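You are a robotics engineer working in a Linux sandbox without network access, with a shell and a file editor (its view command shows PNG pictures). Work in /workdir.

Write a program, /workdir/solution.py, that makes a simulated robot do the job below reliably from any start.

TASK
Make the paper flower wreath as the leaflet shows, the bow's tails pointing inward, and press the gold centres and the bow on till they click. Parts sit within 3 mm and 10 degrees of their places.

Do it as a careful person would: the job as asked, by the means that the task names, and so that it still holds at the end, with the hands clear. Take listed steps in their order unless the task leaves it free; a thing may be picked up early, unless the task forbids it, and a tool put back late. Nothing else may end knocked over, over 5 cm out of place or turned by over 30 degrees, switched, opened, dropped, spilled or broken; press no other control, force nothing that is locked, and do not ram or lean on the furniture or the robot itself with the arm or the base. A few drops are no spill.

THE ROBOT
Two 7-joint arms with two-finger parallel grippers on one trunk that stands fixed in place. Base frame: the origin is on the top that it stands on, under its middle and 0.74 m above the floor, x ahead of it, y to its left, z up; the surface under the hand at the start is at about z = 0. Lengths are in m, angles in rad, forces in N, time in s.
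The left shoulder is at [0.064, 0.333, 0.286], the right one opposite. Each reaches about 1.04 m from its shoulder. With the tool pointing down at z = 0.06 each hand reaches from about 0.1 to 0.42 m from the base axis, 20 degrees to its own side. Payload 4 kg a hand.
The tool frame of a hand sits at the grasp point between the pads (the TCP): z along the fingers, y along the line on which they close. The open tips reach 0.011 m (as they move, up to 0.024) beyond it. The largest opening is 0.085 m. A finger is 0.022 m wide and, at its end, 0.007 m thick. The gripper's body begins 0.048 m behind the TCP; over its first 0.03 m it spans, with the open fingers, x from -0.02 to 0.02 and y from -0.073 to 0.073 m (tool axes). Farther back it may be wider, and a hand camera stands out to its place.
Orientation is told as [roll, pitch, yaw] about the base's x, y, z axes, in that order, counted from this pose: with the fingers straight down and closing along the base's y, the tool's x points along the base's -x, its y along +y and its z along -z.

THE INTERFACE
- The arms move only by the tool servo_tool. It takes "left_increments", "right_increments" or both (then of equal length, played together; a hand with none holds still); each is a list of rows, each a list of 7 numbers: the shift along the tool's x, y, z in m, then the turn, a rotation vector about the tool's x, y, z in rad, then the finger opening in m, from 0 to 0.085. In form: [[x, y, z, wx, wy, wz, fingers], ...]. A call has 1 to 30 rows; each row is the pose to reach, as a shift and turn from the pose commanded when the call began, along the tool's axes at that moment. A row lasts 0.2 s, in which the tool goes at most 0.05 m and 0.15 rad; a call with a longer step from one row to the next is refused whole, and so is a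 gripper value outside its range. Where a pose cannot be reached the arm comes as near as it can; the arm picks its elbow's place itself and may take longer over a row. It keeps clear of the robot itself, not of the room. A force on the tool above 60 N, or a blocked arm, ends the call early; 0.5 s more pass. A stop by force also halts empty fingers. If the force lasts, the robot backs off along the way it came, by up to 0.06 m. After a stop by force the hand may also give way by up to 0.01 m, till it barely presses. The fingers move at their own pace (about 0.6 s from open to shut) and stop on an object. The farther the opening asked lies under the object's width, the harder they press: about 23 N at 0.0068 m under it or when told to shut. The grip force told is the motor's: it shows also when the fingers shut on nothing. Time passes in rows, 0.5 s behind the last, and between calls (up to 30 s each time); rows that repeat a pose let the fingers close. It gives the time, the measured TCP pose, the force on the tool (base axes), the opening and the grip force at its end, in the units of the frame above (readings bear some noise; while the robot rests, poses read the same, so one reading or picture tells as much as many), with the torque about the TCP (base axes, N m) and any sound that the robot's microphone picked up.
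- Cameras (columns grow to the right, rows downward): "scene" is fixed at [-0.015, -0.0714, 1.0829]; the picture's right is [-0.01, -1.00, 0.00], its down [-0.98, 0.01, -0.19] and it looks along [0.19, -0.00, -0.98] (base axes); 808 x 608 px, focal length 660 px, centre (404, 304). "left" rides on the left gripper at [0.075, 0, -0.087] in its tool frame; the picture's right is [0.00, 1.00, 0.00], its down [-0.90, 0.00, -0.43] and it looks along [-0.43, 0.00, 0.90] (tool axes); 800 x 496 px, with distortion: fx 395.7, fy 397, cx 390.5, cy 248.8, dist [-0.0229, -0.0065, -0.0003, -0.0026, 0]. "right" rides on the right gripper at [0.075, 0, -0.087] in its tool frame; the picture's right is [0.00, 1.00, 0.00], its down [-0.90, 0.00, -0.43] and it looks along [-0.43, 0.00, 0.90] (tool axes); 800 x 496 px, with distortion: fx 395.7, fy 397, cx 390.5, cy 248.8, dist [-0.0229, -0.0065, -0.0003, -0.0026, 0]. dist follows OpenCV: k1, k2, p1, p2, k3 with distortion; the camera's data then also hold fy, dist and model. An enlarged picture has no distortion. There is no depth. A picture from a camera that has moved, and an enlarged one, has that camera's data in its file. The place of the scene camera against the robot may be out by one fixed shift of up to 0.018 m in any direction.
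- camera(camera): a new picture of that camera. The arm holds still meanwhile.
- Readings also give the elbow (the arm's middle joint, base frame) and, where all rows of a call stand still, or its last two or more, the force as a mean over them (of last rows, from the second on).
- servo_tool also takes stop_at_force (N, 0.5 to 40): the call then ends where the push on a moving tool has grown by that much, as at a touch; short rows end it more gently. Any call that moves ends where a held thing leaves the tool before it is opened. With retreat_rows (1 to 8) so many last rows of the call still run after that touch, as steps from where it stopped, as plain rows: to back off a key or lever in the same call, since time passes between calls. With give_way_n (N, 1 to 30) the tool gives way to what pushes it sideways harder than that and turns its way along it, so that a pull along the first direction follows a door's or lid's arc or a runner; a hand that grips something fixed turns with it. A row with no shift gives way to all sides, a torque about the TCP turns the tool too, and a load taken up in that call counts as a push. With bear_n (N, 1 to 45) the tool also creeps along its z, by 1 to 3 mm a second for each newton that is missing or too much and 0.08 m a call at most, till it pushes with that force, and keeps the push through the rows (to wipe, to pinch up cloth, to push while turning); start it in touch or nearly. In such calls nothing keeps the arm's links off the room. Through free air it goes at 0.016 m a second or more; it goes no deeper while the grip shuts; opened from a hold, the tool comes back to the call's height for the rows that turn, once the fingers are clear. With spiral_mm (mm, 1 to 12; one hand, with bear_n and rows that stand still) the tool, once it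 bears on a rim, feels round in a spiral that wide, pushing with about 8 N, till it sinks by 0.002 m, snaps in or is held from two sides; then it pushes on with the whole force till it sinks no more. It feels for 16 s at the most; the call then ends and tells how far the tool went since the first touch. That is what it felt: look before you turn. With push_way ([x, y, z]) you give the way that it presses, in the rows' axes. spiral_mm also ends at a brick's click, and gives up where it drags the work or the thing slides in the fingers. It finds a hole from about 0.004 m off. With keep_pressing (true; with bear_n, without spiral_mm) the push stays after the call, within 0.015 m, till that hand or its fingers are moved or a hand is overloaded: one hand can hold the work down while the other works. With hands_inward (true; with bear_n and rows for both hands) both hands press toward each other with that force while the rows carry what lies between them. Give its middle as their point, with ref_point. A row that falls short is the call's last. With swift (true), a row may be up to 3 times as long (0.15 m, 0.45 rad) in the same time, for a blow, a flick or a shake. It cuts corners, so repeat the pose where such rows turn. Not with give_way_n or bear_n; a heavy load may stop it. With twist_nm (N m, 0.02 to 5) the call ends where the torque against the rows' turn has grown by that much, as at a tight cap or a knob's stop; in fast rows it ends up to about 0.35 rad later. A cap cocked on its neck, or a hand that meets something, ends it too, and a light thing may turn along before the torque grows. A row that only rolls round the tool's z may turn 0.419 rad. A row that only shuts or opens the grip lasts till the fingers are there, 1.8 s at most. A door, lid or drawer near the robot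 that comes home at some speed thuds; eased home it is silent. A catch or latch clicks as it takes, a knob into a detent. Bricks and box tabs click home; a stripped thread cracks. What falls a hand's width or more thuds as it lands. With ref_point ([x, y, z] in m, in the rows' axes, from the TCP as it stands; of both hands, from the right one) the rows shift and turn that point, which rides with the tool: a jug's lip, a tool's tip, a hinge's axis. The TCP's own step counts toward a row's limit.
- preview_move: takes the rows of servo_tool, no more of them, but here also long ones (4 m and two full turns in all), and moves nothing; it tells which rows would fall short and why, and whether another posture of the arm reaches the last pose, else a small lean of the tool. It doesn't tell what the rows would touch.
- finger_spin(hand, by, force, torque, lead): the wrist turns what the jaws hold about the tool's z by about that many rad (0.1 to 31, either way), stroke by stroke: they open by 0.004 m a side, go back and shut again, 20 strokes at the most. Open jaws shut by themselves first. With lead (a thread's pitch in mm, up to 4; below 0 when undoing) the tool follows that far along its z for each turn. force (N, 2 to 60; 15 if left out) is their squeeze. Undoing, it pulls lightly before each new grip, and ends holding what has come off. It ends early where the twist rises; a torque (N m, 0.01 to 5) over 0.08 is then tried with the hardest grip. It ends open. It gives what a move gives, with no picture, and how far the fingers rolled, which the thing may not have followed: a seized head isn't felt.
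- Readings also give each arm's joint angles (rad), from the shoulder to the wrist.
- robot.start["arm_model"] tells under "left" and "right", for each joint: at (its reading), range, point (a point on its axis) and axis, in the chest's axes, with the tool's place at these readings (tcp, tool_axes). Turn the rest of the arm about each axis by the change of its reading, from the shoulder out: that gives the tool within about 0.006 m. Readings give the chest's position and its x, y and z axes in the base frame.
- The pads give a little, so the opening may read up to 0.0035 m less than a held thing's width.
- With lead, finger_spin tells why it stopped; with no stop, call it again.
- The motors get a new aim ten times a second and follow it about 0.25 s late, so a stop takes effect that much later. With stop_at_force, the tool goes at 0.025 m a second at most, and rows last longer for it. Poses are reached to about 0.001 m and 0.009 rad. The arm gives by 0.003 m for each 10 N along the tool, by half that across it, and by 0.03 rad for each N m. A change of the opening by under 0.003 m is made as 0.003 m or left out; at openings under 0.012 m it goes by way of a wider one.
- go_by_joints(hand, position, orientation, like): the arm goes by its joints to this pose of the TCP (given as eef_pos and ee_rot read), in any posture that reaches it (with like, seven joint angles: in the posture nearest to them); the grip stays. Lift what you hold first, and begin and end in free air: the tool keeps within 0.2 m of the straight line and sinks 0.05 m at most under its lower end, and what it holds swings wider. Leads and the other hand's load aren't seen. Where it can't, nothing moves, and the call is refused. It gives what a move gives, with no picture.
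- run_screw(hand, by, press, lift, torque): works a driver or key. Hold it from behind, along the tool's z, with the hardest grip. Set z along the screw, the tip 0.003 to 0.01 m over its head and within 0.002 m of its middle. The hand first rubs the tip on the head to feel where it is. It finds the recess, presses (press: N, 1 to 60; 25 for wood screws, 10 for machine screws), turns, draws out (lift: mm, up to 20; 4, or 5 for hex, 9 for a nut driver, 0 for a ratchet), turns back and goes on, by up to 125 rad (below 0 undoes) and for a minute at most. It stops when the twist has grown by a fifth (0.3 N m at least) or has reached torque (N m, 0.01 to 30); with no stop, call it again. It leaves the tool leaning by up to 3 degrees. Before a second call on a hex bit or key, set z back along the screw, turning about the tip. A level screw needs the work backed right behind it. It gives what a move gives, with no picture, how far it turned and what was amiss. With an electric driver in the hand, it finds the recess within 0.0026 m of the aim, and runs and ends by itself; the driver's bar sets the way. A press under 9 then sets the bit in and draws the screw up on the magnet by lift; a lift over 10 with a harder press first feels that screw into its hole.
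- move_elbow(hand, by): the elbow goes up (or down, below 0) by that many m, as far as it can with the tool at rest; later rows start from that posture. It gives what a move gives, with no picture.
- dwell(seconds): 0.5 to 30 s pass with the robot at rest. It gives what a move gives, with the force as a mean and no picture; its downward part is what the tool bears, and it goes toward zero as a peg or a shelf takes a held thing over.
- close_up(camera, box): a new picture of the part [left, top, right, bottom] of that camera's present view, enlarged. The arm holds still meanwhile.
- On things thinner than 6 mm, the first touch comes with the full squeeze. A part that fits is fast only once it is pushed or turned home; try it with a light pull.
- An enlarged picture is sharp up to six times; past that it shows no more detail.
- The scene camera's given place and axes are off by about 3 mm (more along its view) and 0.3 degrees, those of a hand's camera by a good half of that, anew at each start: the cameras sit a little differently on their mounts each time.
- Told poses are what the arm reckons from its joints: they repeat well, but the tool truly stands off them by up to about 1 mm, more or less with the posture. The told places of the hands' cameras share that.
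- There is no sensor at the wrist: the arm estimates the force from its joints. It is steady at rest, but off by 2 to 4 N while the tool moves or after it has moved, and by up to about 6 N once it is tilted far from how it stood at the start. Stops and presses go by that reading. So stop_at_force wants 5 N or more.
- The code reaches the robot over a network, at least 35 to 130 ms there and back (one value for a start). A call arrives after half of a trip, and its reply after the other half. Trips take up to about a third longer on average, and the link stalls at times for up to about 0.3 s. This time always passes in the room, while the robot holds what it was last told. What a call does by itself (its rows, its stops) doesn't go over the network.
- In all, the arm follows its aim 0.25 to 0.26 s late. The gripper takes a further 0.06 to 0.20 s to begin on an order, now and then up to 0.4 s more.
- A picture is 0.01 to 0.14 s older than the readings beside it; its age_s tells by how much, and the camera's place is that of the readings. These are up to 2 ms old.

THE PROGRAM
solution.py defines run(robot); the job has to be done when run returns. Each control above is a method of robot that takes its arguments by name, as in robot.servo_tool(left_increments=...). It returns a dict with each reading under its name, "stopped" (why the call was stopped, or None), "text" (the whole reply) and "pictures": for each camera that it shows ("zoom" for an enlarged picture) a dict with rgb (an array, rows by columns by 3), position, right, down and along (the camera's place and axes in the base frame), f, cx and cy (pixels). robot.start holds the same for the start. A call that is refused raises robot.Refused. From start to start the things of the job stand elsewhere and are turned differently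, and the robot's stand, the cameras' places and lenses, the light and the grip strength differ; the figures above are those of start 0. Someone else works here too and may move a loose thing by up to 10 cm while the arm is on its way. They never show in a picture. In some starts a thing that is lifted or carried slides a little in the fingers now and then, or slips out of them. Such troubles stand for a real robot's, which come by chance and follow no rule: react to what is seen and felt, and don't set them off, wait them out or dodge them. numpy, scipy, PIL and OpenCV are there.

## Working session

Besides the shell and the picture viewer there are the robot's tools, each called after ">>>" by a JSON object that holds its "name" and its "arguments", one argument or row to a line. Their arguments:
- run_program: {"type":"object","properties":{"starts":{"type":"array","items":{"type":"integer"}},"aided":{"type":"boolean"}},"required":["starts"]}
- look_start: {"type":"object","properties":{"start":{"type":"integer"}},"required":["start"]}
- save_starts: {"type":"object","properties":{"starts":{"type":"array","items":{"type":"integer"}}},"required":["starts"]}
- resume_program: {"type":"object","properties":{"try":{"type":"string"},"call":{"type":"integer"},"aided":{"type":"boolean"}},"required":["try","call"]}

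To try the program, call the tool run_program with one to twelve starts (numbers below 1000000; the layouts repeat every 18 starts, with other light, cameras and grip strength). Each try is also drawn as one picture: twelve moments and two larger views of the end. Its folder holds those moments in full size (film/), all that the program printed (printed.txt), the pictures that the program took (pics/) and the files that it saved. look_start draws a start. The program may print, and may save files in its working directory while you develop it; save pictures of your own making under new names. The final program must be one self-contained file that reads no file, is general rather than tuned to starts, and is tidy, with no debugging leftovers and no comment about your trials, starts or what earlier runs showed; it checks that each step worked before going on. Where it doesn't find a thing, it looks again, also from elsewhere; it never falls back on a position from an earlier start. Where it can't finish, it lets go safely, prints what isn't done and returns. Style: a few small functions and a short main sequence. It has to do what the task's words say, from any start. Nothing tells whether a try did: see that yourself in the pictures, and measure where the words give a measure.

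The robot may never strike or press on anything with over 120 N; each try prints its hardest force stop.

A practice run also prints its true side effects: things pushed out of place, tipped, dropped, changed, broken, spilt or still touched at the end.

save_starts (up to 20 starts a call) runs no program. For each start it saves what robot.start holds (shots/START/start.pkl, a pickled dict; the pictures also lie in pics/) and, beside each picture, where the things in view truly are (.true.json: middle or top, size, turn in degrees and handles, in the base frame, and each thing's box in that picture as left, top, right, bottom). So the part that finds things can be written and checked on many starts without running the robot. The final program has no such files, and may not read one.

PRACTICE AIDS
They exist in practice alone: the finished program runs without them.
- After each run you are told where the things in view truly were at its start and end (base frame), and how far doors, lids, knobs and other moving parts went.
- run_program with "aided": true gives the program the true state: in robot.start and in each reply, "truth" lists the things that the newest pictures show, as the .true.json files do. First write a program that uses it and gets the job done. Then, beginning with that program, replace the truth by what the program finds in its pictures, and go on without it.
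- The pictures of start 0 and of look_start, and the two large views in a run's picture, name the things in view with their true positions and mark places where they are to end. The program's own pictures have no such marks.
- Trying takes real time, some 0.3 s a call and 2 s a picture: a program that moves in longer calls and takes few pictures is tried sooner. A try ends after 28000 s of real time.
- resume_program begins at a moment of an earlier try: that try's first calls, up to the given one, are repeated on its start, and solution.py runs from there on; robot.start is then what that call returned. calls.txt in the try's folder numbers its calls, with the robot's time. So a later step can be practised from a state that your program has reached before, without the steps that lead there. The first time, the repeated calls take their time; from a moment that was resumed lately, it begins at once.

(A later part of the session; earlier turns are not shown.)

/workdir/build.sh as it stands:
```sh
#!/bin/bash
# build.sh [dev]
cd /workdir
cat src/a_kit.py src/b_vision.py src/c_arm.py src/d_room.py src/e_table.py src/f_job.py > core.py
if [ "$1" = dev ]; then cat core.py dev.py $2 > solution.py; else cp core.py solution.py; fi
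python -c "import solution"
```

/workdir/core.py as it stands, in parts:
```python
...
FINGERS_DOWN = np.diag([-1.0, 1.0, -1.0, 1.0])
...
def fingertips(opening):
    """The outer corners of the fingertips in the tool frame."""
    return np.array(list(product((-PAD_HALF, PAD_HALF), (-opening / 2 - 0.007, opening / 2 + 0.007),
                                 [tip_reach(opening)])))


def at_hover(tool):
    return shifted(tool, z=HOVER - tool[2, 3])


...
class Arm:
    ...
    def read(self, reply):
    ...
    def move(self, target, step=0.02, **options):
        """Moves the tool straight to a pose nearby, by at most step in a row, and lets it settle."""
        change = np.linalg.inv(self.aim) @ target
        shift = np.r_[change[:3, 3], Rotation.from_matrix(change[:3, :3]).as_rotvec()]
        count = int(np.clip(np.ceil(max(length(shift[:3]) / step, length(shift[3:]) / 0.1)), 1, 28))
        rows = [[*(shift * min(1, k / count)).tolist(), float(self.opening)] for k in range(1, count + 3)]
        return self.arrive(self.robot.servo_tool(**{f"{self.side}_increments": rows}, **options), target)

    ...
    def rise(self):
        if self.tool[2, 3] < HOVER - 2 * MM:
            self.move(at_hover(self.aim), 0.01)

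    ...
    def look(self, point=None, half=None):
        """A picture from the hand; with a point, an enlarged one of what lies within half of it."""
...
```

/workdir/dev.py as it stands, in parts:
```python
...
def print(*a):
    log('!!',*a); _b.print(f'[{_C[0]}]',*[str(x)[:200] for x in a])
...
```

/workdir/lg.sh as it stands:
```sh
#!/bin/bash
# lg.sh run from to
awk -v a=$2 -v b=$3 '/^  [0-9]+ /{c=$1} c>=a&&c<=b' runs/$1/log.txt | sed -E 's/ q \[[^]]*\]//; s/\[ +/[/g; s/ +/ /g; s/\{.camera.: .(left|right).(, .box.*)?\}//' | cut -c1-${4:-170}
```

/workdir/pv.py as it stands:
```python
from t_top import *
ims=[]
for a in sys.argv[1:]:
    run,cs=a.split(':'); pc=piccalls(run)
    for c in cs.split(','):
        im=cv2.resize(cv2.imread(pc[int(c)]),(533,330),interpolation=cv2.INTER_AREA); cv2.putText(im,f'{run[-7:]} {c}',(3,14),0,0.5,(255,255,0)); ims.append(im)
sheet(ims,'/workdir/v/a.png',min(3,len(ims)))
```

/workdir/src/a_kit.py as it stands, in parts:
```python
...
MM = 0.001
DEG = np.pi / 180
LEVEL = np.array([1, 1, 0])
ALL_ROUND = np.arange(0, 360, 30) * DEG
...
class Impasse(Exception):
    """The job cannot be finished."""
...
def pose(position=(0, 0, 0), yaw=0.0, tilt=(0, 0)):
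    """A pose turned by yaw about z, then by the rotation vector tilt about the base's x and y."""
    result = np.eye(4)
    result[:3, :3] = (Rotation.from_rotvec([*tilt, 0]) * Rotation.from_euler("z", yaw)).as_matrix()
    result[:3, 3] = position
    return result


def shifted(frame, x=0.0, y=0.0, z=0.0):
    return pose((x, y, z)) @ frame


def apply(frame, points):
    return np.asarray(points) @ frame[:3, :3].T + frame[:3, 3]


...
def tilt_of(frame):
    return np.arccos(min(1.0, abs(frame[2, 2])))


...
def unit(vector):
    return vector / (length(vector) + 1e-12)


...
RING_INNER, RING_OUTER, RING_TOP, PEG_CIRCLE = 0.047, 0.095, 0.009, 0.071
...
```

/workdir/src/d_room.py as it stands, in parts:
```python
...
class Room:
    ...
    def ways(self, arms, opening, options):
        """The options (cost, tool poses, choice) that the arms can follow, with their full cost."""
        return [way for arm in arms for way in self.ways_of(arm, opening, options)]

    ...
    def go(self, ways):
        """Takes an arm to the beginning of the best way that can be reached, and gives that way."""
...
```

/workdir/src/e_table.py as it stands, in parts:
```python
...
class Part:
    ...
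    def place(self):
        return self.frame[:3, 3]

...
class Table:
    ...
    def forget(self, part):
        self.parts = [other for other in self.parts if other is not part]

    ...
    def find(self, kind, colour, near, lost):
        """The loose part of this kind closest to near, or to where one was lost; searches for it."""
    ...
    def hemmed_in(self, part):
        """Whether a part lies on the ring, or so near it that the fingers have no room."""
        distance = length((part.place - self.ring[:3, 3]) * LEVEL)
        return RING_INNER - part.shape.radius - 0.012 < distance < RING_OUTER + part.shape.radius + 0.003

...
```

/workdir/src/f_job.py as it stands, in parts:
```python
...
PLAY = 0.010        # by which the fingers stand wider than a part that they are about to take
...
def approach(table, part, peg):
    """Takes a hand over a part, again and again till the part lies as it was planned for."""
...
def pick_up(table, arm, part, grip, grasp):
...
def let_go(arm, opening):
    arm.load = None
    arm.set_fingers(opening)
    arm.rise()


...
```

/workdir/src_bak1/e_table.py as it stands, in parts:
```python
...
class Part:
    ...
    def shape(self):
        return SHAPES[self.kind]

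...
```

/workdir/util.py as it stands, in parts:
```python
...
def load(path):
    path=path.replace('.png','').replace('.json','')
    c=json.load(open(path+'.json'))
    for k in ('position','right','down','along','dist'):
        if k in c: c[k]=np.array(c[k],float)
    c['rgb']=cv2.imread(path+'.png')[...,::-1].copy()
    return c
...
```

>>> {"name": "run_program", "arguments": {
  "starts": [21,26,30],
  "aided": true
}}

```text
start 21: the program ran to its end; ended at 1364 s after 780 calls; force stops 0; side effects: none; picture: runs/026_start21/film.png
truly, at the start (base frame, m): wreath ring middle [0.285, 0.049, 0.012], turned -82.0 degrees; leaf rosette middle [0.276, 0.221, 0.005], turned -149.0 degrees; large white flower middle [0.114, -0.049, 0.004], turned 41.0 degrees; small white flower middle [0.416, 0.337, 0.003], turned 0.0 degrees; leaf rosette middle [0.202, -0.169, 0.005], turned -79.0 degrees; large red flower middle [0.175, 0.248, 0.004], turned 116.0 degrees; small red flower middle [0.339, -0.134, 0.003], turned 18.0 degrees; leaf rosette middle [0.262, 0.312, 0.005], turned 51.0 degrees; large blue flower middle [0.092, -0.201, 0.004], turned 101.0 degrees; small blue flower middle [0.361, 0.208, 0.003], turned 107.0 degrees; gold flower centre middle [0.352, 0.357, 0.006], turned -24.0 degrees; gold flower centre middle [0.369, 0.31, 0.006], turned 155.0 degrees; gold flower centre middle [0.359, -0.197, 0.006], turned 142.0 degrees; purple paper bow middle [0.087, 0.084, 0.006], turned -47.0 degrees; wreath leaflet middle [0.53, 0.095, 0.133], turned -90.0 degrees
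truly, at the end (base frame, m): wreath ring middle [0.286, 0.049, 0.012], turned -82.0 degrees; leaf rosette middle [0.253, 0.111, 0.014], turned -155.0 degrees; large white flower middle [0.253, 0.112, 0.016], turned 62.0 degrees; small white flower middle [0.253, 0.112, 0.018], turned -22.0 degrees; leaf rosette middle [0.216, 0.039, 0.014], turned -80.0 degrees; large red flower middle [0.216, 0.039, 0.016], turned 55.0 degrees; small red flower middle [0.217, 0.039, 0.018], turned 39.0 degrees; leaf rosette middle [0.272, -0.021, 0.014], turned 156.0 degrees; large blue flower middle [0.272, -0.021, 0.016], turned 135.0 degrees; small blue flower middle [0.272, -0.021, 0.018], turned 37.0 degrees; gold flower centre middle [0.316, 0.095, 0.015], turned -111.0 degrees; gold flower centre middle [0.253, 0.112, 0.025], turned 72.0 degrees; gold flower centre middle [0.216, 0.039, 0.025], turned -161.0 degrees; purple paper bow middle [0.087, 0.084, 0.006], turned -47.0 degrees; wreath leaflet middle [0.53, 0.095, 0.133], turned -90.0 degrees
,-0.2) yaw 13.7 tilt 5.5 [-28.  -4.]
[419] drop ('large', 'blue') 0.7 [6. 2.]
[420] Trouble with the blue large: the part left the fingers.
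[424] drag large  r 86 (237.1,-21.7,8.9) yaw 9.6 tilt 6.1 [-55. -20.]
[434] drag large  r 101 (222.7,-30.3,2.5) yaw 1.9 tilt 24.0 [-26. -34.]
[446] drag large  r 104 (222.7,-33.7,1.6) yaw 1.0 tilt 21.0 [-24. -32.]
[455] drag large  r 108 (220.2,-36.7,0.9) yaw 0.6 tilt 14.0 [-22. -29.]
[464] drag large  r 115 (213.2,-40.9,-0.0) yaw 0.5 tilt 6.0 [-18. -22.]
[507] drop ('small', 'white') 0.0 [0. 0.]
[508] Trouble with the white small: the part left the fingers.
[513] drag small fallen r 69 (252.1,108.2,8.0) yaw -3.0 tilt 20.0 [ 33. -60.]
[525] twist small  r 72 (252.4,111.9,14.3) yaw 1.1 tilt 0.3 [0. 0.]
[546] drop ('small', 'red') 0.0 [0. 0.]
[547] Trouble with the red small: the part left the fingers.
[552] twist small  r 70 (215.8,38.6,14.1) yaw 2.1 tilt 0.2 [0. 0.]
[576] drop ('small', 'blue') 0.0 [ 0. -0.]
[577] Trouble with the blue small: the part left the fingers.
[582] twist small  r 70 (270.5,-18.9,14.2) yaw 9.0 tilt 0.2 [ 0. -0.]
[656] Trouble with the gold centre: the part left the fingers.
[665] Trouble with the gold centre: the fingers met something.
[671] Trouble with the gold centre: the fingers met something.
[677] Trouble with the gold centre: the fingers met something.
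[683] Trouble with the gold centre: the fingers met something.
[689] Trouble with the gold centre: the fingers met something.
[695] Trouble with the gold centre: the fingers met something.
[701] Trouble with the gold centre: the fingers met something.
[707] Trouble with the gold centre: the fingers met something.
[719] Trouble with the gold centre: the fingers met something.
[725] Trouble with the gold centre: the fingers met something.
[731] Trouble with the gold centre: the fingers met something.
[737] Trouble with the gold centre: the fingers met something.
[743] Trouble with the gold centre: the fingers met something.
[749] Trouble with the gold centre: the fingers met something.
[755] Trouble with the gold centre: the fingers met something.
[761] Trouble with the gold centre: the fingers met something.
[767] Trouble with the gold centre: the fingers met something.
[773] Trouble with the gold centre: the fingers met something.
[779] Trouble with the gold centre: the fingers met something.
[780] Stopped: the gold centre could not be put on.
[780] Not done: the gold centre on the blue peg.
[780] Not done: the purple bow on the bow peg.

start 26: the program ran to its end; ended at 1177 s after 683 calls; force stops 0; side effects: none; picture: runs/026_start26/film.png
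truly, at the start (base frame, m): wreath ring middle [0.33, -0.156, 0.012], turned -91.0 degrees; leaf rosette middle [0.484, 0.209, 0.005], turned -78.0 degrees; large white flower middle [0.214, -0.332, 0.004], turned -68.0 degrees; small white flower middle [0.367, 0.227, 0.003], turned -90.0 degrees; leaf rosette middle [0.123, -0.047, 0.005], turned 15.0 degrees; large red flower middle [0.437, 0.116, 0.004], turned 62.0 degrees; small red flower middle [0.141, -0.234, 0.003], turned 134.0 degrees; leaf rosette middle [0.297, 0.009, 0.005], turned -157.0 degrees; large blue flower middle [0.367, -0.445, 0.004], turned 63.0 degrees; small blue flower middle [0.317, 0.143, 0.003], turned -15.0 degrees; gold flower centre middle [0.379, 0.024, 0.006], turned 74.0 degrees; gold flower centre middle [0.148, 0.048, 0.006], turned -21.0 degrees; gold flower centre middle [0.209, -0.451, 0.006], turned -31.0 degrees; purple paper bow middle [0.075, -0.17, 0.006], turned -8.0 degrees; wreath leaflet middle [0.604, -0.141, 0.133], turned -90.0 degrees; blue snowflake t-shirt middle [0.376, -0.796, 0.024], its own corners (two of the hem, then the upper outer ends) [[0.353, -0.781, 0.002], [0.298, -0.754, 0.003], [0.314, -0.738, 0.004], [0.444, -0.819, 0.001]], the middle of its top edge [0.342, -0.681, 0.002], 26% lying open
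truly, at the end (base frame, m): wreath ring middle [0.33, -0.156, 0.012], turned -91.0 degrees; leaf rosette middle [0.258, -0.155, 0.014], turned -113.0 degrees; large white flower middle [0.307, -0.089, 0.016], turned 13.0 degrees; small white flower middle [0.307, -0.089, 0.018], turned -151.0 degrees; leaf rosette middle [0.304, -0.222, 0.014], turned 24.0 degrees; large red flower middle [0.236, -0.19, 0.01], turned -11.0 degrees; small red flower middle [0.259, -0.155, 0.015], turned 149.0 degrees; leaf rosette middle [0.307, -0.089, 0.014], turned -150.0 degrees; large blue flower middle [0.304, -0.223, 0.016], turned 105.0 degrees; small blue flower middle [0.304, -0.222, 0.018], turned -30.0 degrees; gold flower centre middle [0.306, -0.089, 0.025], turned 63.0 degrees; gold flower centre middle [0.259, -0.155, 0.025], turned -52.0 degrees; gold flower centre middle [0.305, -0.223, 0.025], turned 79.0 degrees; purple paper bow middle [0.392, -0.157, 0.015], turned -91.0 degrees
 24.0 tilt 0.0 [-40.   6.]
[176] drop ('leaf', 'blue') 1.0 [8. 0.]
[177] Trouble with the green leaf: the part left the fingers.
[181] drag leaf  r 76 (265.9,-196.9,10.5) yaw 26.6 tilt 9.4 [-54. -36.]
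[191] drag leaf  r 83 (260.8,-202.1,10.5) yaw 19.9 tilt 4.5 [-54. -37.]
[200] drag leaf  r 96 (252.1,-212.5,8.7) yaw 23.3 tilt 34.0 [-42. -31.]
[209] drag leaf  r 98 (251.3,-214.4,7.9) yaw 21.5 tilt 32.1 [-40. -31.]
[218] drag leaf  r 98 (250.9,-214.8,7.5) yaw 21.5 tilt 31.6 [-40. -30.]
[227] drag leaf  r 100 (249.8,-216.7,6.5) yaw 20.5 tilt 29.1 [-38. -29.]
[236] drag leaf  r 105 (245.4,-219.1,2.7) yaw 22.6 tilt 20.1 [-34. -26.]
[245] drag leaf  r 110 (238.6,-217.3,1.6) yaw -30.3 tilt 12.6 [-32. -22.]
[255] drag leaf  r 114 (235.0,-220.2,1.4) yaw -32.1 tilt 7.6 [-28. -19.]
[264] drag leaf  r 117 (233.2,-221.5,1.2) yaw 28.3 tilt 5.6 [-26. -18.]
[304] drop ('large', 'white') 0.0 [ 0. -0.]
[305] Trouble with the white large: the part left the fingers.
[310] twist large  r 70 (306.0,-89.7,12.0) yaw 22.7 tilt 0.4 [0. 0.]
[332] drop ('large', 'red') 0.7 [-9. -9.]
[333] Trouble with the red large: the part left the fingers.
[337] twist large  r 70 (259.6,-155.7,9.3) yaw 10.0 tilt 0.2 [0. 0.]
[362] drop ('large', 'blue') 0.5 [14. -9.]
[363] Trouble with the blue large: the part left the fingers.
[367] drag large  r 88 (320.5,-243.9,9.2) yaw -1.0 tilt 14.7 [ 23. -51.]
[377] drag large  r 106 (321.8,-261.3,0.6) yaw 13.7 tilt 20.5 [ -3. -38.]
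[386] drag large  r 111 (322.7,-267.0,-0.2) yaw 4.7 tilt 11.1 [ -2. -33.]
[395] drag large  r 115 (323.3,-270.9,-0.8) yaw 0.6 tilt 7.8 [ -1. -29.]
[438] drop ('small', 'white') 0.0 [-0.  0.]
[439] Trouble with the white small: the part left the fingers.
[444] twist small  r 71 (307.0,-87.9,15.0) yaw 12.3 tilt 0.2 [0. 0.]
[467] drop ('small', 'red') 1.0 [-6.  8.]
[468] Trouble with the red small: the part left the fingers.
[472] drag small  r 38 (297.3,-174.9,2.6) yaw -29.7 tilt 23.5 [33. 19.]
[483] drag small  r 38 (296.8,-173.5,0.5) yaw -21.0 tilt 21.0 [34. 17.]
[492] drag small  r 38 (296.9,-172.7,0.0) yaw -24.6 tilt 19.6 [34. 17.]
[501] drag small  r 37 (297.2,-172.0,0.4) yaw -28.7 tilt 15.9 [34. 16.]
[544] drop ('small', 'blue') 0.0 [-0.  0.]
[545] Trouble with the blue small: the part left the fingers.
[550] twist small  r 71 (304.0,-220.9,14.8) yaw -14.4 tilt 0.2 [0. 0.]
[565] Trouble with the gold centre: it is not where it was seen.
[593] Trouble with the gold centre: it is not where it was seen.
[683] The wreath is done.

start 30: the program ran to its end; ended at 771 s after 385 calls; force stops 0; side effects: none; picture: runs/026_start30/film.png
truly, at the start (base frame, m): wreath ring middle [0.277, 0.092, 0.012], turned -88.0 degrees; leaf rosette middle [0.065, 0.211, 0.005], turned -68.0 degrees; large white flower middle [0.358, -0.149, 0.004], turned 146.0 degrees; small white flower middle [0.264, 0.299, 0.003], turned -146.0 degrees; leaf rosette middle [0.078, -0.095, 0.005], turned -167.0 degrees; large red flower middle [0.408, 0.334, 0.004], turned -2.0 degrees; small red flower middle [0.142, -0.17, 0.003], turned 42.0 degrees; leaf rosette middle [0.16, 0.269, 0.005], turned 75.0 degrees; large blue flower middle [0.324, -0.059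, 0.004], turned 154.0 degrees; small blue flower middle [0.298, 0.46, 0.003], turned 18.0 degrees; gold flower centre middle [0.139, 0.177, 0.006], turned -114.0 degrees; gold flower centre middle [0.325, 0.256, 0.006], turned 18.0 degrees; gold flower centre middle [0.251, -0.096, 0.006], turned 76.0 degrees; purple paper bow middle [0.243, -0.05, 0.006], turned -1.0 degrees; wreath leaflet middle [0.556, 0.082, 0.133], turned -89.0 degrees
truly, at the end (base frame, m): wreath ring middle [0.277, 0.093, 0.012], turned -88.0 degrees; leaf rosette middle [0.25, 0.159, 0.014], turned -65.0 degrees; large white flower middle [0.358, -0.149, 0.004], turned 146.0 degrees; small white flower middle [0.264, 0.299, 0.003], turned -146.0 degrees; leaf rosette middle [0.206, 0.09, 0.014], turned -148.0 degrees; large red flower middle [0.408, 0.334, 0.004], turned -2.0 degrees; small red flower middle [0.142, -0.17, 0.003], turned 42.0 degrees; leaf rosette middle [0.251, 0.029, 0.026], turned 12.0 degrees; large blue flower middle [0.324, -0.059, 0.004], turned 154.0 degrees; small blue flower middle [0.298, 0.46, 0.003], turned 18.0 degrees; gold flower centre middle [0.139, 0.177, 0.006], turned -114.0 degrees; gold flower centre middle [0.325, 0.256, 0.006], turned 18.0 degrees; gold flower centre middle [0.251, -0.096, 0.006], turned 76.0 degrees; purple paper bow middle [0.243, -0.05, 0.006], turned -1.0 degrees
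[34] drop ('leaf', 'white') 0.5 [ 0. -0.]
[35] Trouble with the green leaf: the part left the fingers.
[90] drop ('leaf', 'red') 0.5 [-15.   2.]
[91] Trouble with the green leaf: the part left the fingers.
[95] drag leaf  r 102 (175.3,105.2,2.4) yaw -27.7 tilt 21.6 [-44.  16.]
[105] drag leaf  r 104 (173.6,106.0,2.3) yaw -28.8 tilt 18.7 [-44.   6.]
[114] drag leaf  r 108 (170.2,109.0,1.6) yaw -30.4 tilt 13.6 [-40.   6.]
[123] drag leaf  r 113 (165.9,116.2,1.2) yaw -20.7 tilt 7.7 [-35.   8.]
[132] drag leaf  r 116 (163.4,117.0,0.6) yaw -25.1 tilt 5.6 [-32.   7.]
[163] drag leaf  r 110 (223.8,188.4,0.0) yaw -30.0 tilt 0.0 [-19.  34.]
[174] drag leaf  r 109 (224.2,187.8,1.4) yaw 31.3 tilt 13.4 [-19.  35.]
[183] drag leaf  r 110 (223.7,188.7,1.8) yaw -29.2 tilt 12.5 [-19.  34.]
[192] drag leaf  r 110 (223.6,188.9,1.1) yaw 30.3 tilt 11.9 [-18.  34.]
[201] drag leaf  r 111 (223.6,189.7,1.2) yaw 28.5 tilt 11.1 [-18.  33.]
[210] drag leaf  r 112 (222.5,190.7,0.9) yaw 25.5 tilt 9.0 [-18.  32.]
[219] drag leaf  r 113 (221.7,190.7,1.1) yaw 24.1 tilt 8.4 [-17.  31.]
[228] drag leaf  r 114 (221.5,191.6,0.7) yaw 25.6 tilt 8.4 [-17.  31.]
[237] drag leaf  r 115 (220.3,192.7,0.6) yaw 23.8 tilt 6.8 [-16.  29.]
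[246] drag leaf  r 116 (220.0,193.2,0.7) yaw 25.0 tilt 6.0 [-16.  29.]
[255] drag leaf  r 115 (219.8,192.9,0.7) yaw 24.8 tilt 5.9 [-16.  29.]
[264] drag leaf  r 117 (219.1,193.8,0.6) yaw 24.1 tilt 5.0 [-16.  28.]
[273] drag leaf  r 117 (218.3,194.3,0.4) yaw 23.3 tilt 4.3 [-15.  27.]
[295] drop ('leaf', 'blue') 0.0 [-0. -0.]
[296] Trouble with the green leaf: the part left the fingers.
[385] Stopped: the green leaf is nowhere to be seen.
[385] Not done: the green leaf on the blue peg.
[385] Not done: the white large on the white peg.
[385] Not done: the red large on the red peg.
[385] Not done: the blue large on the blue peg.
[385] Not done: the white small on the white peg.
[385] Not done: the red small on the red peg.
[385] Not done: the blue small on the blue peg.
[385] Not done: the gold centre on the white peg.
[385] Not done: the gold centre on the red peg.
[385] Not done: the gold centre on the blue peg.
[385] Not done: the purple bow on the bow peg.
```

```bash
cd /workdir && ./lg.sh 026_start30 173 193 150 | grep -v rough; echo; ./lg.sh 026_start26 470 484 150 | grep -v rough; echo; ./lg.sh 026_start26 199 210 150 | grep -v rough; ./lg.sh 026_start21 652 657 150 | grep -v rough
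```

```text
 173 close_up 
 174 close_up 
 exact (224.2,187.8,1.4) yaw 31.3 tilt 13.4 0.89
!! drag leaf r 109 (224.2,187.8,1.4) yaw 31.3 tilt 13.4 [-19. 35.]
 175 t329 go l [222.5 185. 75.4] [-22.1 -20.8 168.1] w 0.0 g 31.0 F [-0.8, -1.0, 1.0] 
 way left cost -1.8 clear [132.323 280.565 104.866] 
 176 t330 se l [222.3 185.7 43.5] [-22.1 -20.8 168.1] w 0.0 g 31.3 F [-0.7, -0.5, 1.2] 
 177 t333 se l [222.3 185.6 29.8] [-22.1 -20.8 168.1] w 0.0 g 31.4 F [-1.0, -0.8, 2.2] {'stopped': "stopped in row 10 (left hand): the force on the to
 178 t337 se l [203.4 220.6 26. ] [-22.1 -20.8 168.2] w 0.0 g 31.1 F [-1.5, -1.4, 3.3] 
 179 t339 se l [203.1 219.6 74.3] [-22.1 -20.7 168.1] w 0.0 g 31.0 F [-1.4, -0.1, -0.3] 
 180 t342 go l [214.8 205.1 243. ] [0.1 0.1 -149.8] w 0.0 g 31.1 F [0.4, 2.4, -1.3] 
 way left cost 0.2 clear [284.172 180.637 91.456] 
 181 camera 
 182 close_up 
 183 close_up 
 exact (223.7,188.7,1.8) yaw -29.2 tilt 12.5 0.9
!! drag leaf r 110 (223.7,188.7,1.8) yaw -29.2 tilt 12.5 [-19. 34.]
 184 t350 go l [221.6 186.2 74.4] [-22.3 -20.8 167.9] w 0.0 g 30.9 F [-0.8, -0.3, 0.7] 
 way left cost -1.8 clear [132.742 280.509 104.897] 
 185 t351 se l [221.6 186.3 43.9] [-22.3 -20.8 168. ] w 0.0 g 31.3 F [-0.8, -0.2, 1.2] 
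 186 t354 se l [221.8 185.9 29.8] [-22.3 -20.8 168. ] w 0.0 g 31.3 F [-1.7, -0.1, 2.9] {'stopped': "stopped in row 11 (left hand): the force on the to
 187 t358 se l [203.5 218.9 26.3] [-22.2 -20.7 167.9] w 0.0 g 30.6 F [-0.6, -3.9, 4.5] 
 188 t360 se l [203.5 219.6 73.9] [-22.2 -20.7 167.9] w 0.0 g 30.9 F [-1.3, -0.5, -1.1] 
 189 t363 go l [214.5 206.2 242.7] [0.1 0. -150. ] w 0.0 g 30.9 F [0.2, 0.4, -2.0] 
 way left cost 0.2 clear [284.397 180.329 90.99 ] 
 190 camera 
 191 close_up 
 192 close_up 
 exact (223.6,188.9,1.1) yaw 30.3 tilt 11.9 0.92
!! drag leaf r 110 (223.6,188.9,1.1) yaw 30.3 tilt 11.9 [-18. 34.]
 193 t371 go l [222. 186.3 74.8] [-22.1 -20.6 167.8] w 0.0 g 30.9 F [-1.0, -0.3, 1.8] 
 way left cost -1.8 clear [132.811 280.5 104.98 ] 

 470 camera 
 471 close_up 
 472 close_up 
 exact (297.3,-174.9,2.6) yaw -29.7 tilt 23.5 0.97
!! drag small r 38 (297.3,-174.9,2.6) yaw -29.7 tilt 23.5 [33. 19.]
 473 t853 go l [359.7 328.8 420. ] [0. -0.1 -179.8] w 37.5 g 0.0 F [1.5, 0.5, -1.8] 
 474 t855 se r [349.9 -406.7 420.3] [0. 0.1 165.2] w 0.0 g 27.3 F [0.9, 1.0, 1.1] 
 475 t858 go r [295.5 -177.3 74.6] [-22.2 -20.6 168.3] w 0.0 g 26.8 F [2.4, 1.2, 1.2] 
 way right cost 0.3 clear [77.594 139.109 180.432] 
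 476 t859 se r [295.3 -177.1 44.6] [-22.2 -20.6 168.3] w 0.0 g 26.7 F [1.7, 2.1, 1.4] 
 477 t862 se r [295.2 -177.1 30.5] [-22.2 -20.6 168.3] w 0.0 g 26.6 F [1.9, 0.9, 1.4] {'stopped': "stopped in row 10 (right hand): the force on the to
 478 t866 se r [328.5 -158.4 25.9] [-22.2 -20.6 168.3] w 0.0 g 27.3 F [0.0, -2.1, 2.9] 
 479 t868 se r [328.5 -158.3 73.4] [-22.2 -20.6 168.3] w 0.0 g 27.2 F [1.5, -0.7, -0.9] 
 480 t871 go r [314.2 -165.7 243.4] [-0.2 0.1 -90.1] w 0.0 g 27.0 F [0.3, 0.9, -0.1] 
 way right cost 0.2 clear [248.255 144.262 197.774] 
 481 camera 
 482 close_up 
 483 close_up 
 exact (296.8,-173.5,0.5) yaw -21.0 tilt 21.0 1.0
!! drag small r 38 (296.8,-173.5,0.5) yaw -21.0 tilt 21.0 [34. 17.]
 484 t876 go r [298.5 -170.3 74.9] [-22.1 -20.7 -14. ] w 0.0 g 26.7 F [0.3, 1.5, 1.0] 
 way right cost 0.2 clear [132.396 183.03 125.302] 

 199 close_up 
 200 close_up 
 exact (252.1,-212.5,8.7) yaw 23.3 tilt 34.0 1.0
!! drag leaf r 96 (252.1,-212.5,8.7) yaw 23.3 tilt 34.0 [-42. -31.]
 201 t377 go l [250.9 -210.7 74.7] [22.3 -20.8 167.3] w 0.0 g 28.0 F [0.3, -1.2, 0.7] 
 way left cost -1.8 clear [133.368 95.678 95.621] 
 202 t378 se l [250.7 -210.2 50.8] [22.3 -20.8 167.3] w 0.0 g 27.4 F [1.5, -1.4, 0.9] 
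 203 t381 se l [250.8 -210.4 35.3] [22.3 -20.9 167.3] w 0.0 g 28.1 F [0.3, -0.8, 2.2] {'stopped': "stopped in row 11 (left hand): the force on the too
 204 t386 se l [208.8 -241.9 26.3] [22.3 -20.8 167.3] w 0.0 g 27.5 F [2.5, 1.9, 4.5] 
 205 t388 se l [208.2 -241.5 73.8] [22.3 -20.8 167.3] w 0.0 g 27.5 F [1.4, -1.5, -1.1] 
 206 t391 go l [230.9 -228.4 243.2] [0.1 0.2 150.1] w 0.0 g 27.5 F [0.6, 0.6, -0.8] 
 way left cost 0.2 clear [309.914 97.489 77.017] 
 207 camera 
 208 close_up 
 209 close_up 
 exact (251.3,-214.4,7.9) yaw 21.5 tilt 32.1 1.0
!! drag leaf r 98 (251.3,-214.4,7.9) yaw 21.5 tilt 32.1 [-40. -31.]
 210 t396 go l [250.1 -211.8 74.6] [22.1 -20.8 168. ] w 0.0 g 28.1 F [0.4, 0.1, 0.3] 
 way left cost -1.8 clear [134.165 95.751 95.922] 
 652 t1192 se l [350.8 357.2 29.2] [-0.1 0.1 -119.9] w 20.8 g 0.2 F [-1.1, -2.4, -0.5] 
 653 t1194 se l [350.9 357.2 29.3] [-0.1 0.2 -119.9] w 12.4 g 31.9 F [-1.2, -2.2, -0.2] 
 654 t1196 se l [351.2 357.1 74.7] [0. 0.2 -119.9] w 12.4 g 31.5 F [0.4, -1.7, -0.7] 
 655 t1198 go l [354.3 182.3 74.3] [0.1 0.2 178.9] w 12.4 g 31.9 F [0.1, -1.5, -0.8] 
 656 t1200 go l [302.5 75.2 74.8] [-0.2 0.2 141.2] w 4.8 g 0.2 F [-0.7, -3.9, -0.1] {'stopped': 'stopped (left hand): the held thing left the tool; th
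!! Trouble with the gold centre: the part left the fingers.
 657 camera {'camera': 'scene'}
```

```bash
cd /workdir && cat > x7.py <<'E'

# experiment: drag a leaning flower by a finger corner in its hole
_ro2=rough_pose
def rough_pose(p,s,g,*a): return (_ro if a==(0.012,) and abs(g[2,3]-0.008)<1e-9 else _ro2)(p,s,g,*a)
def mount(table,*a):
    kind,colour=KIND
    part=table.find(kind,colour,table.ring[:3,3],None)
    out=unit(apply(table.ring,(0,-1,0))*LEVEL-table.ring[:3,3]); out=apply(pose(yaw=-35*DEG),out)
    for b,lean,N,back in VAR:
        try:
            if not table.hemmed_in(part):
                for _ in range(3):
                    try: arm,grip,grasp,direct=approach(table,part,'red'); break
                    except Setback: part=table.find(kind,colour,table.ring[:3,3],None)
                pick_up(table,arm,part,grip,grasp)
                spot=table.ring[:3,3]+out*(RING_OUTER+part.shape.radius*0.5)
                opts=[(0,[at_hover(T),T],T) for T in (pose(spot+(0,0,0.011),y)@np.linalg.inv(arm.load.hold) for y in ALL_ROUND)]
                way=table.room.go(table.room.ways([arm],grip.width+PLAY,opts)); arm.move(way.choice,0.01); let_go(arm,grip.width+0.008); part.frame=pose(spot)
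                part=table.find(kind,colour,spot,part)
            p0=part.place.copy(); t00=tilt_of(part.frame); d=out*0.025; hole=apply(part.frame,(0,0,0.003))*LEVEL
            bearing=np.arctan2(d[1],d[0]); opts=[]
            for k in range(4):
                R=pose(hole-out*back,bearing+b*DEG)@pose(tilt=(0,lean*DEG))@pose(yaw=(45+90*k)*DEG)@FINGERS_DOWN
                c=fingertips(0); c=c[apply(R,c)[:,2].argmin()]
                T=R@pose(-c); opts.append((0,[at_hover(T),T,shifted(T,*d)],T))
            way=table.room.go(table.room.ways(table.room.arms,0.0,opts)); arm=way.arm
            arm.move(shifted(way.choice,z=0.015)); arm.move(shifted(way.choice,z=-0.002),0.002,stop_at_force=5)
            z0=arm.tool[2,3]-way.choice[2,3]; t0=arm.tool[:3,3].copy(); tr=[]
            if N>0:
                for k in range(2):
                    arm.move(shifted(arm.aim,*d/2),0.0025,bear_n=N,push_way=(-arm.aim[2,:3]).tolist()); arm.aim=arm.tool; arm.look(hole+d/2,0.04); tr.append((round((arm.tool[2,3]-way.choice[2,3])*1e3,1),arm.force.tolist()))
            else:
                arm.move(shifted(arm.aim,z=N*MM)); 
                for k in range(2):
                    arm.move(shifted(arm.aim,*d/2),0.0025); arm.look(hole+d/2,0.04); tr.append((round((arm.tool[2,3]-way.choice[2,3])*1e3,1),arm.force.tolist()))
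            arm.rise(); table.forget(part); part.frame=pose(p0+d/2)
            part=table.find(kind,colour,part.place,part)
            print(part.kind,b,lean,N,'tilt',round(t00/DEG),'touch',round(z0*1e3,1),tr,'part',((part.place-p0)@out*1e3).round(1))
        except (Setback,table.robot.Refused) as e: print('setback',e); [a.rise() for a in table.room.arms]
    raise Impasse('end')
KIND=('leaf','green')
VAR=[(180,30,4,MM),(0,30,4,MM),(0,40,4,MM),(90,30,4,MM),(180,45,4,MM),(180,30,8,MM),(0,35,-2,MM),(90,40,8,MM)]
STEPS=STEPS[:1]
E
./build.sh dev x7.py
```

```text
(no output)
```

>>> {"name": "run_program", "arguments": {
  "starts": [30],
  "aided": true
}}

```text
start 30: the program ran to its end; ended at 165 s after 81 calls; force stops 0; side effects: none; picture: runs/027_start30/film.png
truly, at the start (base frame, m): wreath ring middle [0.277, 0.092, 0.012], turned -88.0 degrees; leaf rosette middle [0.065, 0.211, 0.005], turned -68.0 degrees; large white flower middle [0.358, -0.149, 0.004], turned 146.0 degrees; small white flower middle [0.264, 0.299, 0.003], turned -146.0 degrees; leaf rosette middle [0.078, -0.095, 0.005], turned -167.0 degrees; large red flower middle [0.408, 0.334, 0.004], turned -2.0 degrees; small red flower middle [0.142, -0.17, 0.003], turned 42.0 degrees; leaf rosette middle [0.16, 0.269, 0.005], turned 75.0 degrees; large blue flower middle [0.324, -0.059, 0.004], turned 154.0 degrees; small blue flower middle [0.298, 0.46, 0.003], turned 18.0 degrees; gold flower centre middle [0.139, 0.177, 0.006], turned -114.0 degrees; gold flower centre middle [0.325, 0.256, 0.006], turned 18.0 degrees; gold flower centre middle [0.251, -0.096, 0.006], turned 76.0 degrees; purple paper bow middle [0.243, -0.05, 0.006], turned -1.0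 degrees; wreath leaflet middle [0.556, 0.082, 0.133], turned -89.0 degrees
truly, at the end (base frame, m): wreath ring middle [0.277, 0.092, 0.012], turned -88.0 degrees; leaf rosette middle [0.065, 0.211, 0.005], turned -68.0 degrees; large white flower middle [0.358, -0.149, 0.004], turned 146.0 degrees; small white flower middle [0.264, 0.299, 0.003], turned -146.0 degrees; leaf rosette middle [0.078, -0.095, 0.005], turned -167.0 degrees; large red flower middle [0.408, 0.334, 0.004], turned -2.0 degrees; small red flower middle [0.142, -0.17, 0.003], turned 42.0 degrees; leaf rosette middle [0.178, 0.156, 0.005], turned 84.0 degrees; large blue flower middle [0.324, -0.059, 0.004], turned 154.0 degrees; small blue flower middle [0.298, 0.46, 0.003], turned 18.0 degrees; gold flower centre middle [0.139, 0.177, 0.006], turned -114.0 degrees; gold flower centre middle [0.325, 0.256, 0.006], turned 18.0 degrees; gold flower centre middle [0.251, -0.096, 0.006], turned 76.0 degrees; purple paper bow middle [0.243, -0.05, 0.006], turned -1.0 degrees; wreath leaflet middle [0.556, 0.082, 0.133], turned -89.0 degrees
[40] leaf 180 30 4 tilt 14 touch 2.3 [(np.float64(-0.0), [-0.6, -1.5, 2.1]), (np.float64(-0.8), [1.3, -2.0, 3.4])] part 0.5
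[40] setback no arm can get there
[40] setback no arm can get there
[56] leaf 90 30 4 tilt 13 touch 2.1 [(np.float64(0.3), [1.1, -2.2, 2.9]), (np.float64(-0.3), [-0.6, -1.6, 2.3])] part -0.5
[69] leaf 180 45 4 tilt 12 touch 2.5 [(np.float64(0.6), [-0.1, -1.9, 2.3]), (np.float64(-0.1), [0.2, -1.7, 1.8])] part 2.8
[81] leaf 180 30 8 tilt 9 touch 2.6 [(np.float64(0.7), [0.5, -1.8, 5.0]), (np.float64(-0.7), [2.7, -2.8, 6.3])] part 4.5
[81] setback no arm can get there
[81] setback no arm can get there
[81] Stopped: end.
[81] Not done: the green leaf on the white peg.
```

```bash
cd /workdir && ./lg.sh 027_start30 28 40 120 | grep -v rough | cut -c1-110; python pv.py 027_start30:33,35,49,51,62,64 2>&1 | tail -1
```

```text
 28 t63 se r [185.2 151.2 243.1] [0. 0.1 180. ] w 0.0 g 34.2 F [-0.8, -1.0, 0.2] 
 29 t66 go r [189. 153.7 75.1] [22.4 -20.6 97.6] w 0.0 g 34.7 F [-0.7, -1.8, -1.0] 
 way right cost 0.2 clear [186.24 92.878 118.722] 
 30 t68 se r [188.2 154.6 41.7] [22.4 -20.6 97.7] w 0.0 g 34.6 F [-0.7, -1.7, -1.4] 
 31 t70 se r [188.3 154.6 29.4] [22.4 -20.6 97.7] w 0.0 g 34.5 F [-0.1, -1.3, 0.8] {'stopped': "stopped in row
 32 t72 se r [178.6 161.4 27.1] [22.4 -20.6 97.7] w 0.0 g 35.1 F [-0.6, -1.5, 2.1] 
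 33 close_up 
 34 t75 se r [168.5 168.1 26.3] [22.3 -20.7 97.7] w 0.0 g 34.4 F [1.3, -2.0, 3.4] 
 35 close_up 
 36 t77 se r [167.3 168. 73.1] [22.4 -20.7 97.7] w 0.0 g 34.8 F [-0.3, -1.5, -1.5] 
 37 t80 go r [175.5 159.4 242.9] [0. 0. 120.1] w 0.0 g 34.5 F [-0.4, -0.8, -0.4] 
 way right cost 0.2 clear [332.82 88.963 91.998] 
 38 camera 
 39 close_up 
 40 close_up 
 exact (186.4,154.2,1.2) yaw 29.6 tilt 13.3 1.0
!! leaf 180 30 4 tilt 14 touch 2.3 [(np.float64(-0.0), [-0.6, -1.5, 2.1]), (np.float64(-0.8), [1.3, -2.0, 3.4]
!! setback no arm can get there
!! setback no arm can get there
KeyError: 51
```

```bash
cd /workdir && grep -n "close_up" runs/027_start30/log.txt | awk '{print $2}' | tr '\n' ' '; python pv.py 027_start30:33,35,62,64,74,76 2>&1 | tail -1
```

```text
8 15 26 27 33 35 39 40 47 49 55 56 62 64 68 69 74 76 80 81 
```

View /workdir/v/a.png

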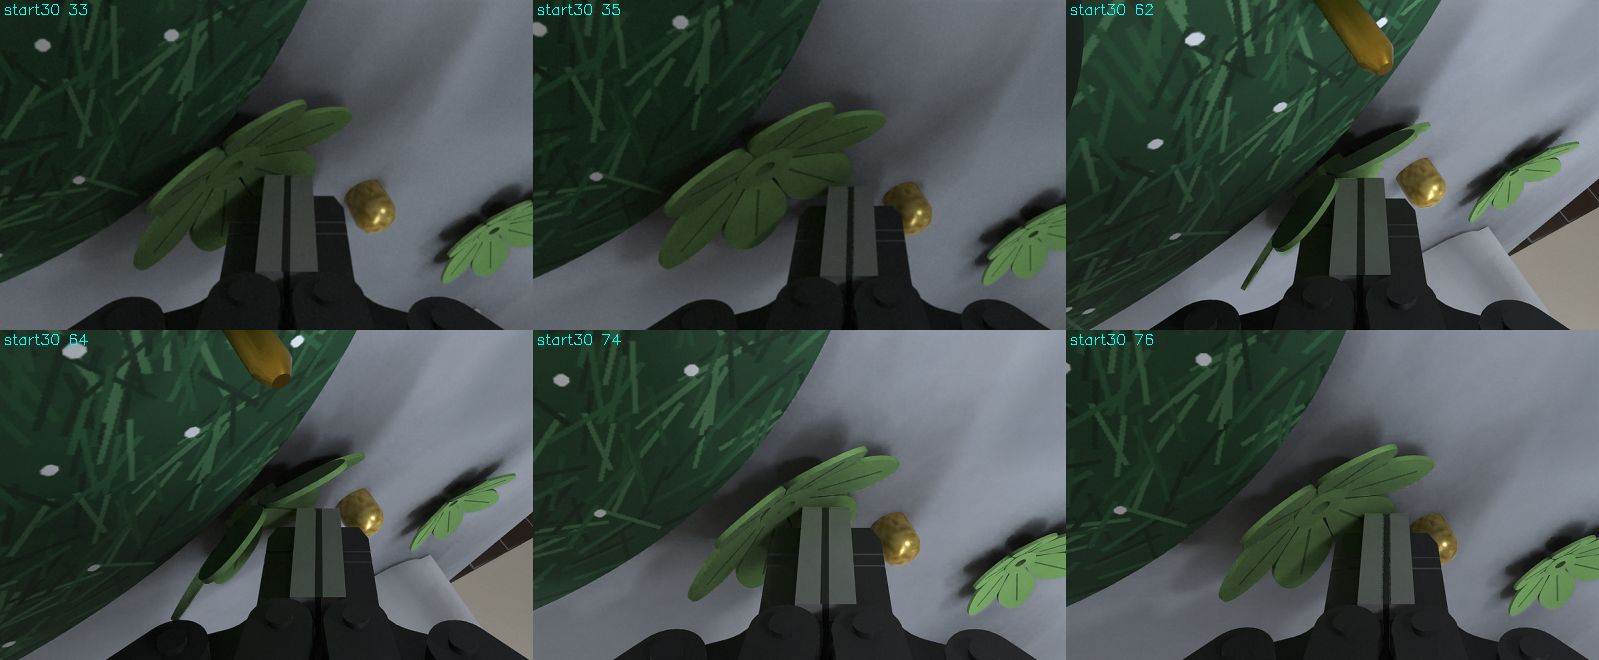

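```bash
cd /workdir && python - <<'E'
s=open('x7.py').read()
s=s.replace("""            if N>0:
                for k""","""            if N>0:
                arm.move(arm.aim,bear_n=N,push_way=(-arm.aim[2,:3]).tolist()); arm.aim=arm.tool; arm.look(hole,0.025); tr.append((round(float(arm.tool[2,3]-way.choice[2,3])*1e3,1),arm.force.tolist()))
                for k""")
s=s.replace("round((arm.tool[2,3]-way.choice[2,3])*1e3,1)","round(float(arm.tool[2,3]-way.choice[2,3])*1e3,1)").replace("arm.look(hole+d/2,0.04)","arm.look(hole,0.025)")
s=s.replace("VAR=[(180,30,4,MM),(0,30,4,MM),(0,40,4,MM),(90,30,4,MM),(180,45,4,MM),(180,30,8,MM),(0,35,-2,MM),(90,40,8,MM)]","VAR=[(180,30,6,MM),(90,35,6,MM),(180,35,-2,0),(0,40,6,MM),(0,35,-2,MM),(270,40,6,0)]").replace("yaw=-35*DEG),out","yaw=130*DEG),out")
open('x7.py','w').write(s)
E
./build.sh dev x7.py
```

```text
(no output)
```

>>> {"name": "run_program", "arguments": {
  "starts": [30],
  "aided": true
}}

```text
start 30: the program ran to its end; ended at 288 s after 165 calls; force stops 0; side effects: wre leaves blue is still touched; picture: runs/028_start30/film.png
truly, at the start (base frame, m): wreath ring middle [0.277, 0.092, 0.012], turned -88.0 degrees; leaf rosette middle [0.065, 0.211, 0.005], turned -68.0 degrees; large white flower middle [0.358, -0.149, 0.004], turned 146.0 degrees; small white flower middle [0.264, 0.299, 0.003], turned -146.0 degrees; leaf rosette middle [0.078, -0.095, 0.005], turned -167.0 degrees; large red flower middle [0.408, 0.334, 0.004], turned -2.0 degrees; small red flower middle [0.142, -0.17, 0.003], turned 42.0 degrees; leaf rosette middle [0.16, 0.269, 0.005], turned 75.0 degrees; large blue flower middle [0.324, -0.059, 0.004], turned 154.0 degrees; small blue flower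 middle [0.298, 0.46, 0.003], turned 18.0 degrees; gold flower centre middle [0.139, 0.177, 0.006], turned -114.0 degrees; gold flower centre middle [0.325, 0.256, 0.006], turned 18.0 degrees; gold flower centre middle [0.251, -0.096, 0.006], turned 76.0 degrees; purple paper bow middle [0.243, -0.05, 0.006], turned -1.0 degrees; wreath leaflet middle [0.556, 0.082, 0.133], turned -89.0 degrees
truly, at the end (base frame, m): wreath ring middle [0.277, 0.093, 0.012], turned -88.0 degrees; leaf rosette middle [0.065, 0.211, 0.005], turned -68.0 degrees; large white flower middle [0.358, -0.149, 0.004], turned 146.0 degrees; small white flower middle [0.264, 0.299, 0.003], turned -146.0 degrees; leaf rosette middle [0.369, -0.004, 0.005], turned -162.0 degrees; large red flower middle [0.408, 0.334, 0.004], turned -2.0 degrees; small red flower middle [0.142, -0.17, 0.003], turned 42.0 degrees; leaf rosette middle [0.37, -0.325, 0.399], turned 147.0 degrees; large blue flower middle [0.324, -0.059, 0.004], turned 154.0 degrees; small blue flower middle [0.298, 0.46, 0.003], turned 18.0 degrees; gold flower centre middle [0.139, 0.177, 0.006], turned -114.0 degrees; gold flower centre middle [0.325, 0.256, 0.006], turned 18.0 degrees; gold flower centre middle [0.251, -0.096, 0.006], turned 76.0 degrees; purple paper bow middle [0.243, -0.05, 0.006], turned -1.0 degrees; wreath leaflet middle [0.556, 0.082, 0.133], turned -89.0 degrees
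[42] leaf 180 30 6 tilt 13 touch 2.4 [(1.9, [-0.9, -1.5, 5.6]), (1.3, [-2.4, 0.8, 5.6]), (-0.2, [-1.0, 0.5, 3.6])] part 6.1
[56] leaf 90 35 6 tilt 7 touch 2.4 [(2.0, [-2.0, 0.8, 6.1]), (0.4, [-1.8, 0.9, 4.5]), (0.2, [-1.4, 1.3, 5.8])] part 19.8
[86] leaf 180 35 -2 tilt 12 touch 1.9 [(1.3, [-2.5, 0.9, 5.4]), (1.0, [-1.8, 1.1, 3.4])] part 21.3
[121] leaf 0 40 6 tilt 12 touch 3.1 [(2.3, [-0.7, -1.3, 6.1]), (0.6, [-4.5, 1.4, 6.0]), (-0.2, [-3.9, -0.3, 5.7])] part -102.9
[151] leaf 0 35 -2 tilt 12 touch 3.2 [(1.9, [-3.5, 0.6, 3.9]), (1.1, [-2.1, 0.3, 0.6])] part 3.9
[165] leaf 270 40 6 tilt 7 touch 2.3 [(1.9, [-1.9, -0.1, 7.1]), (1.0, [-4.4, -0.5, 5.7]), (0.8, [-0.5, -0.6, 6.0])] part 20.1
[165] Stopped: end.
[165] Not done: the green leaf on the white peg.
```

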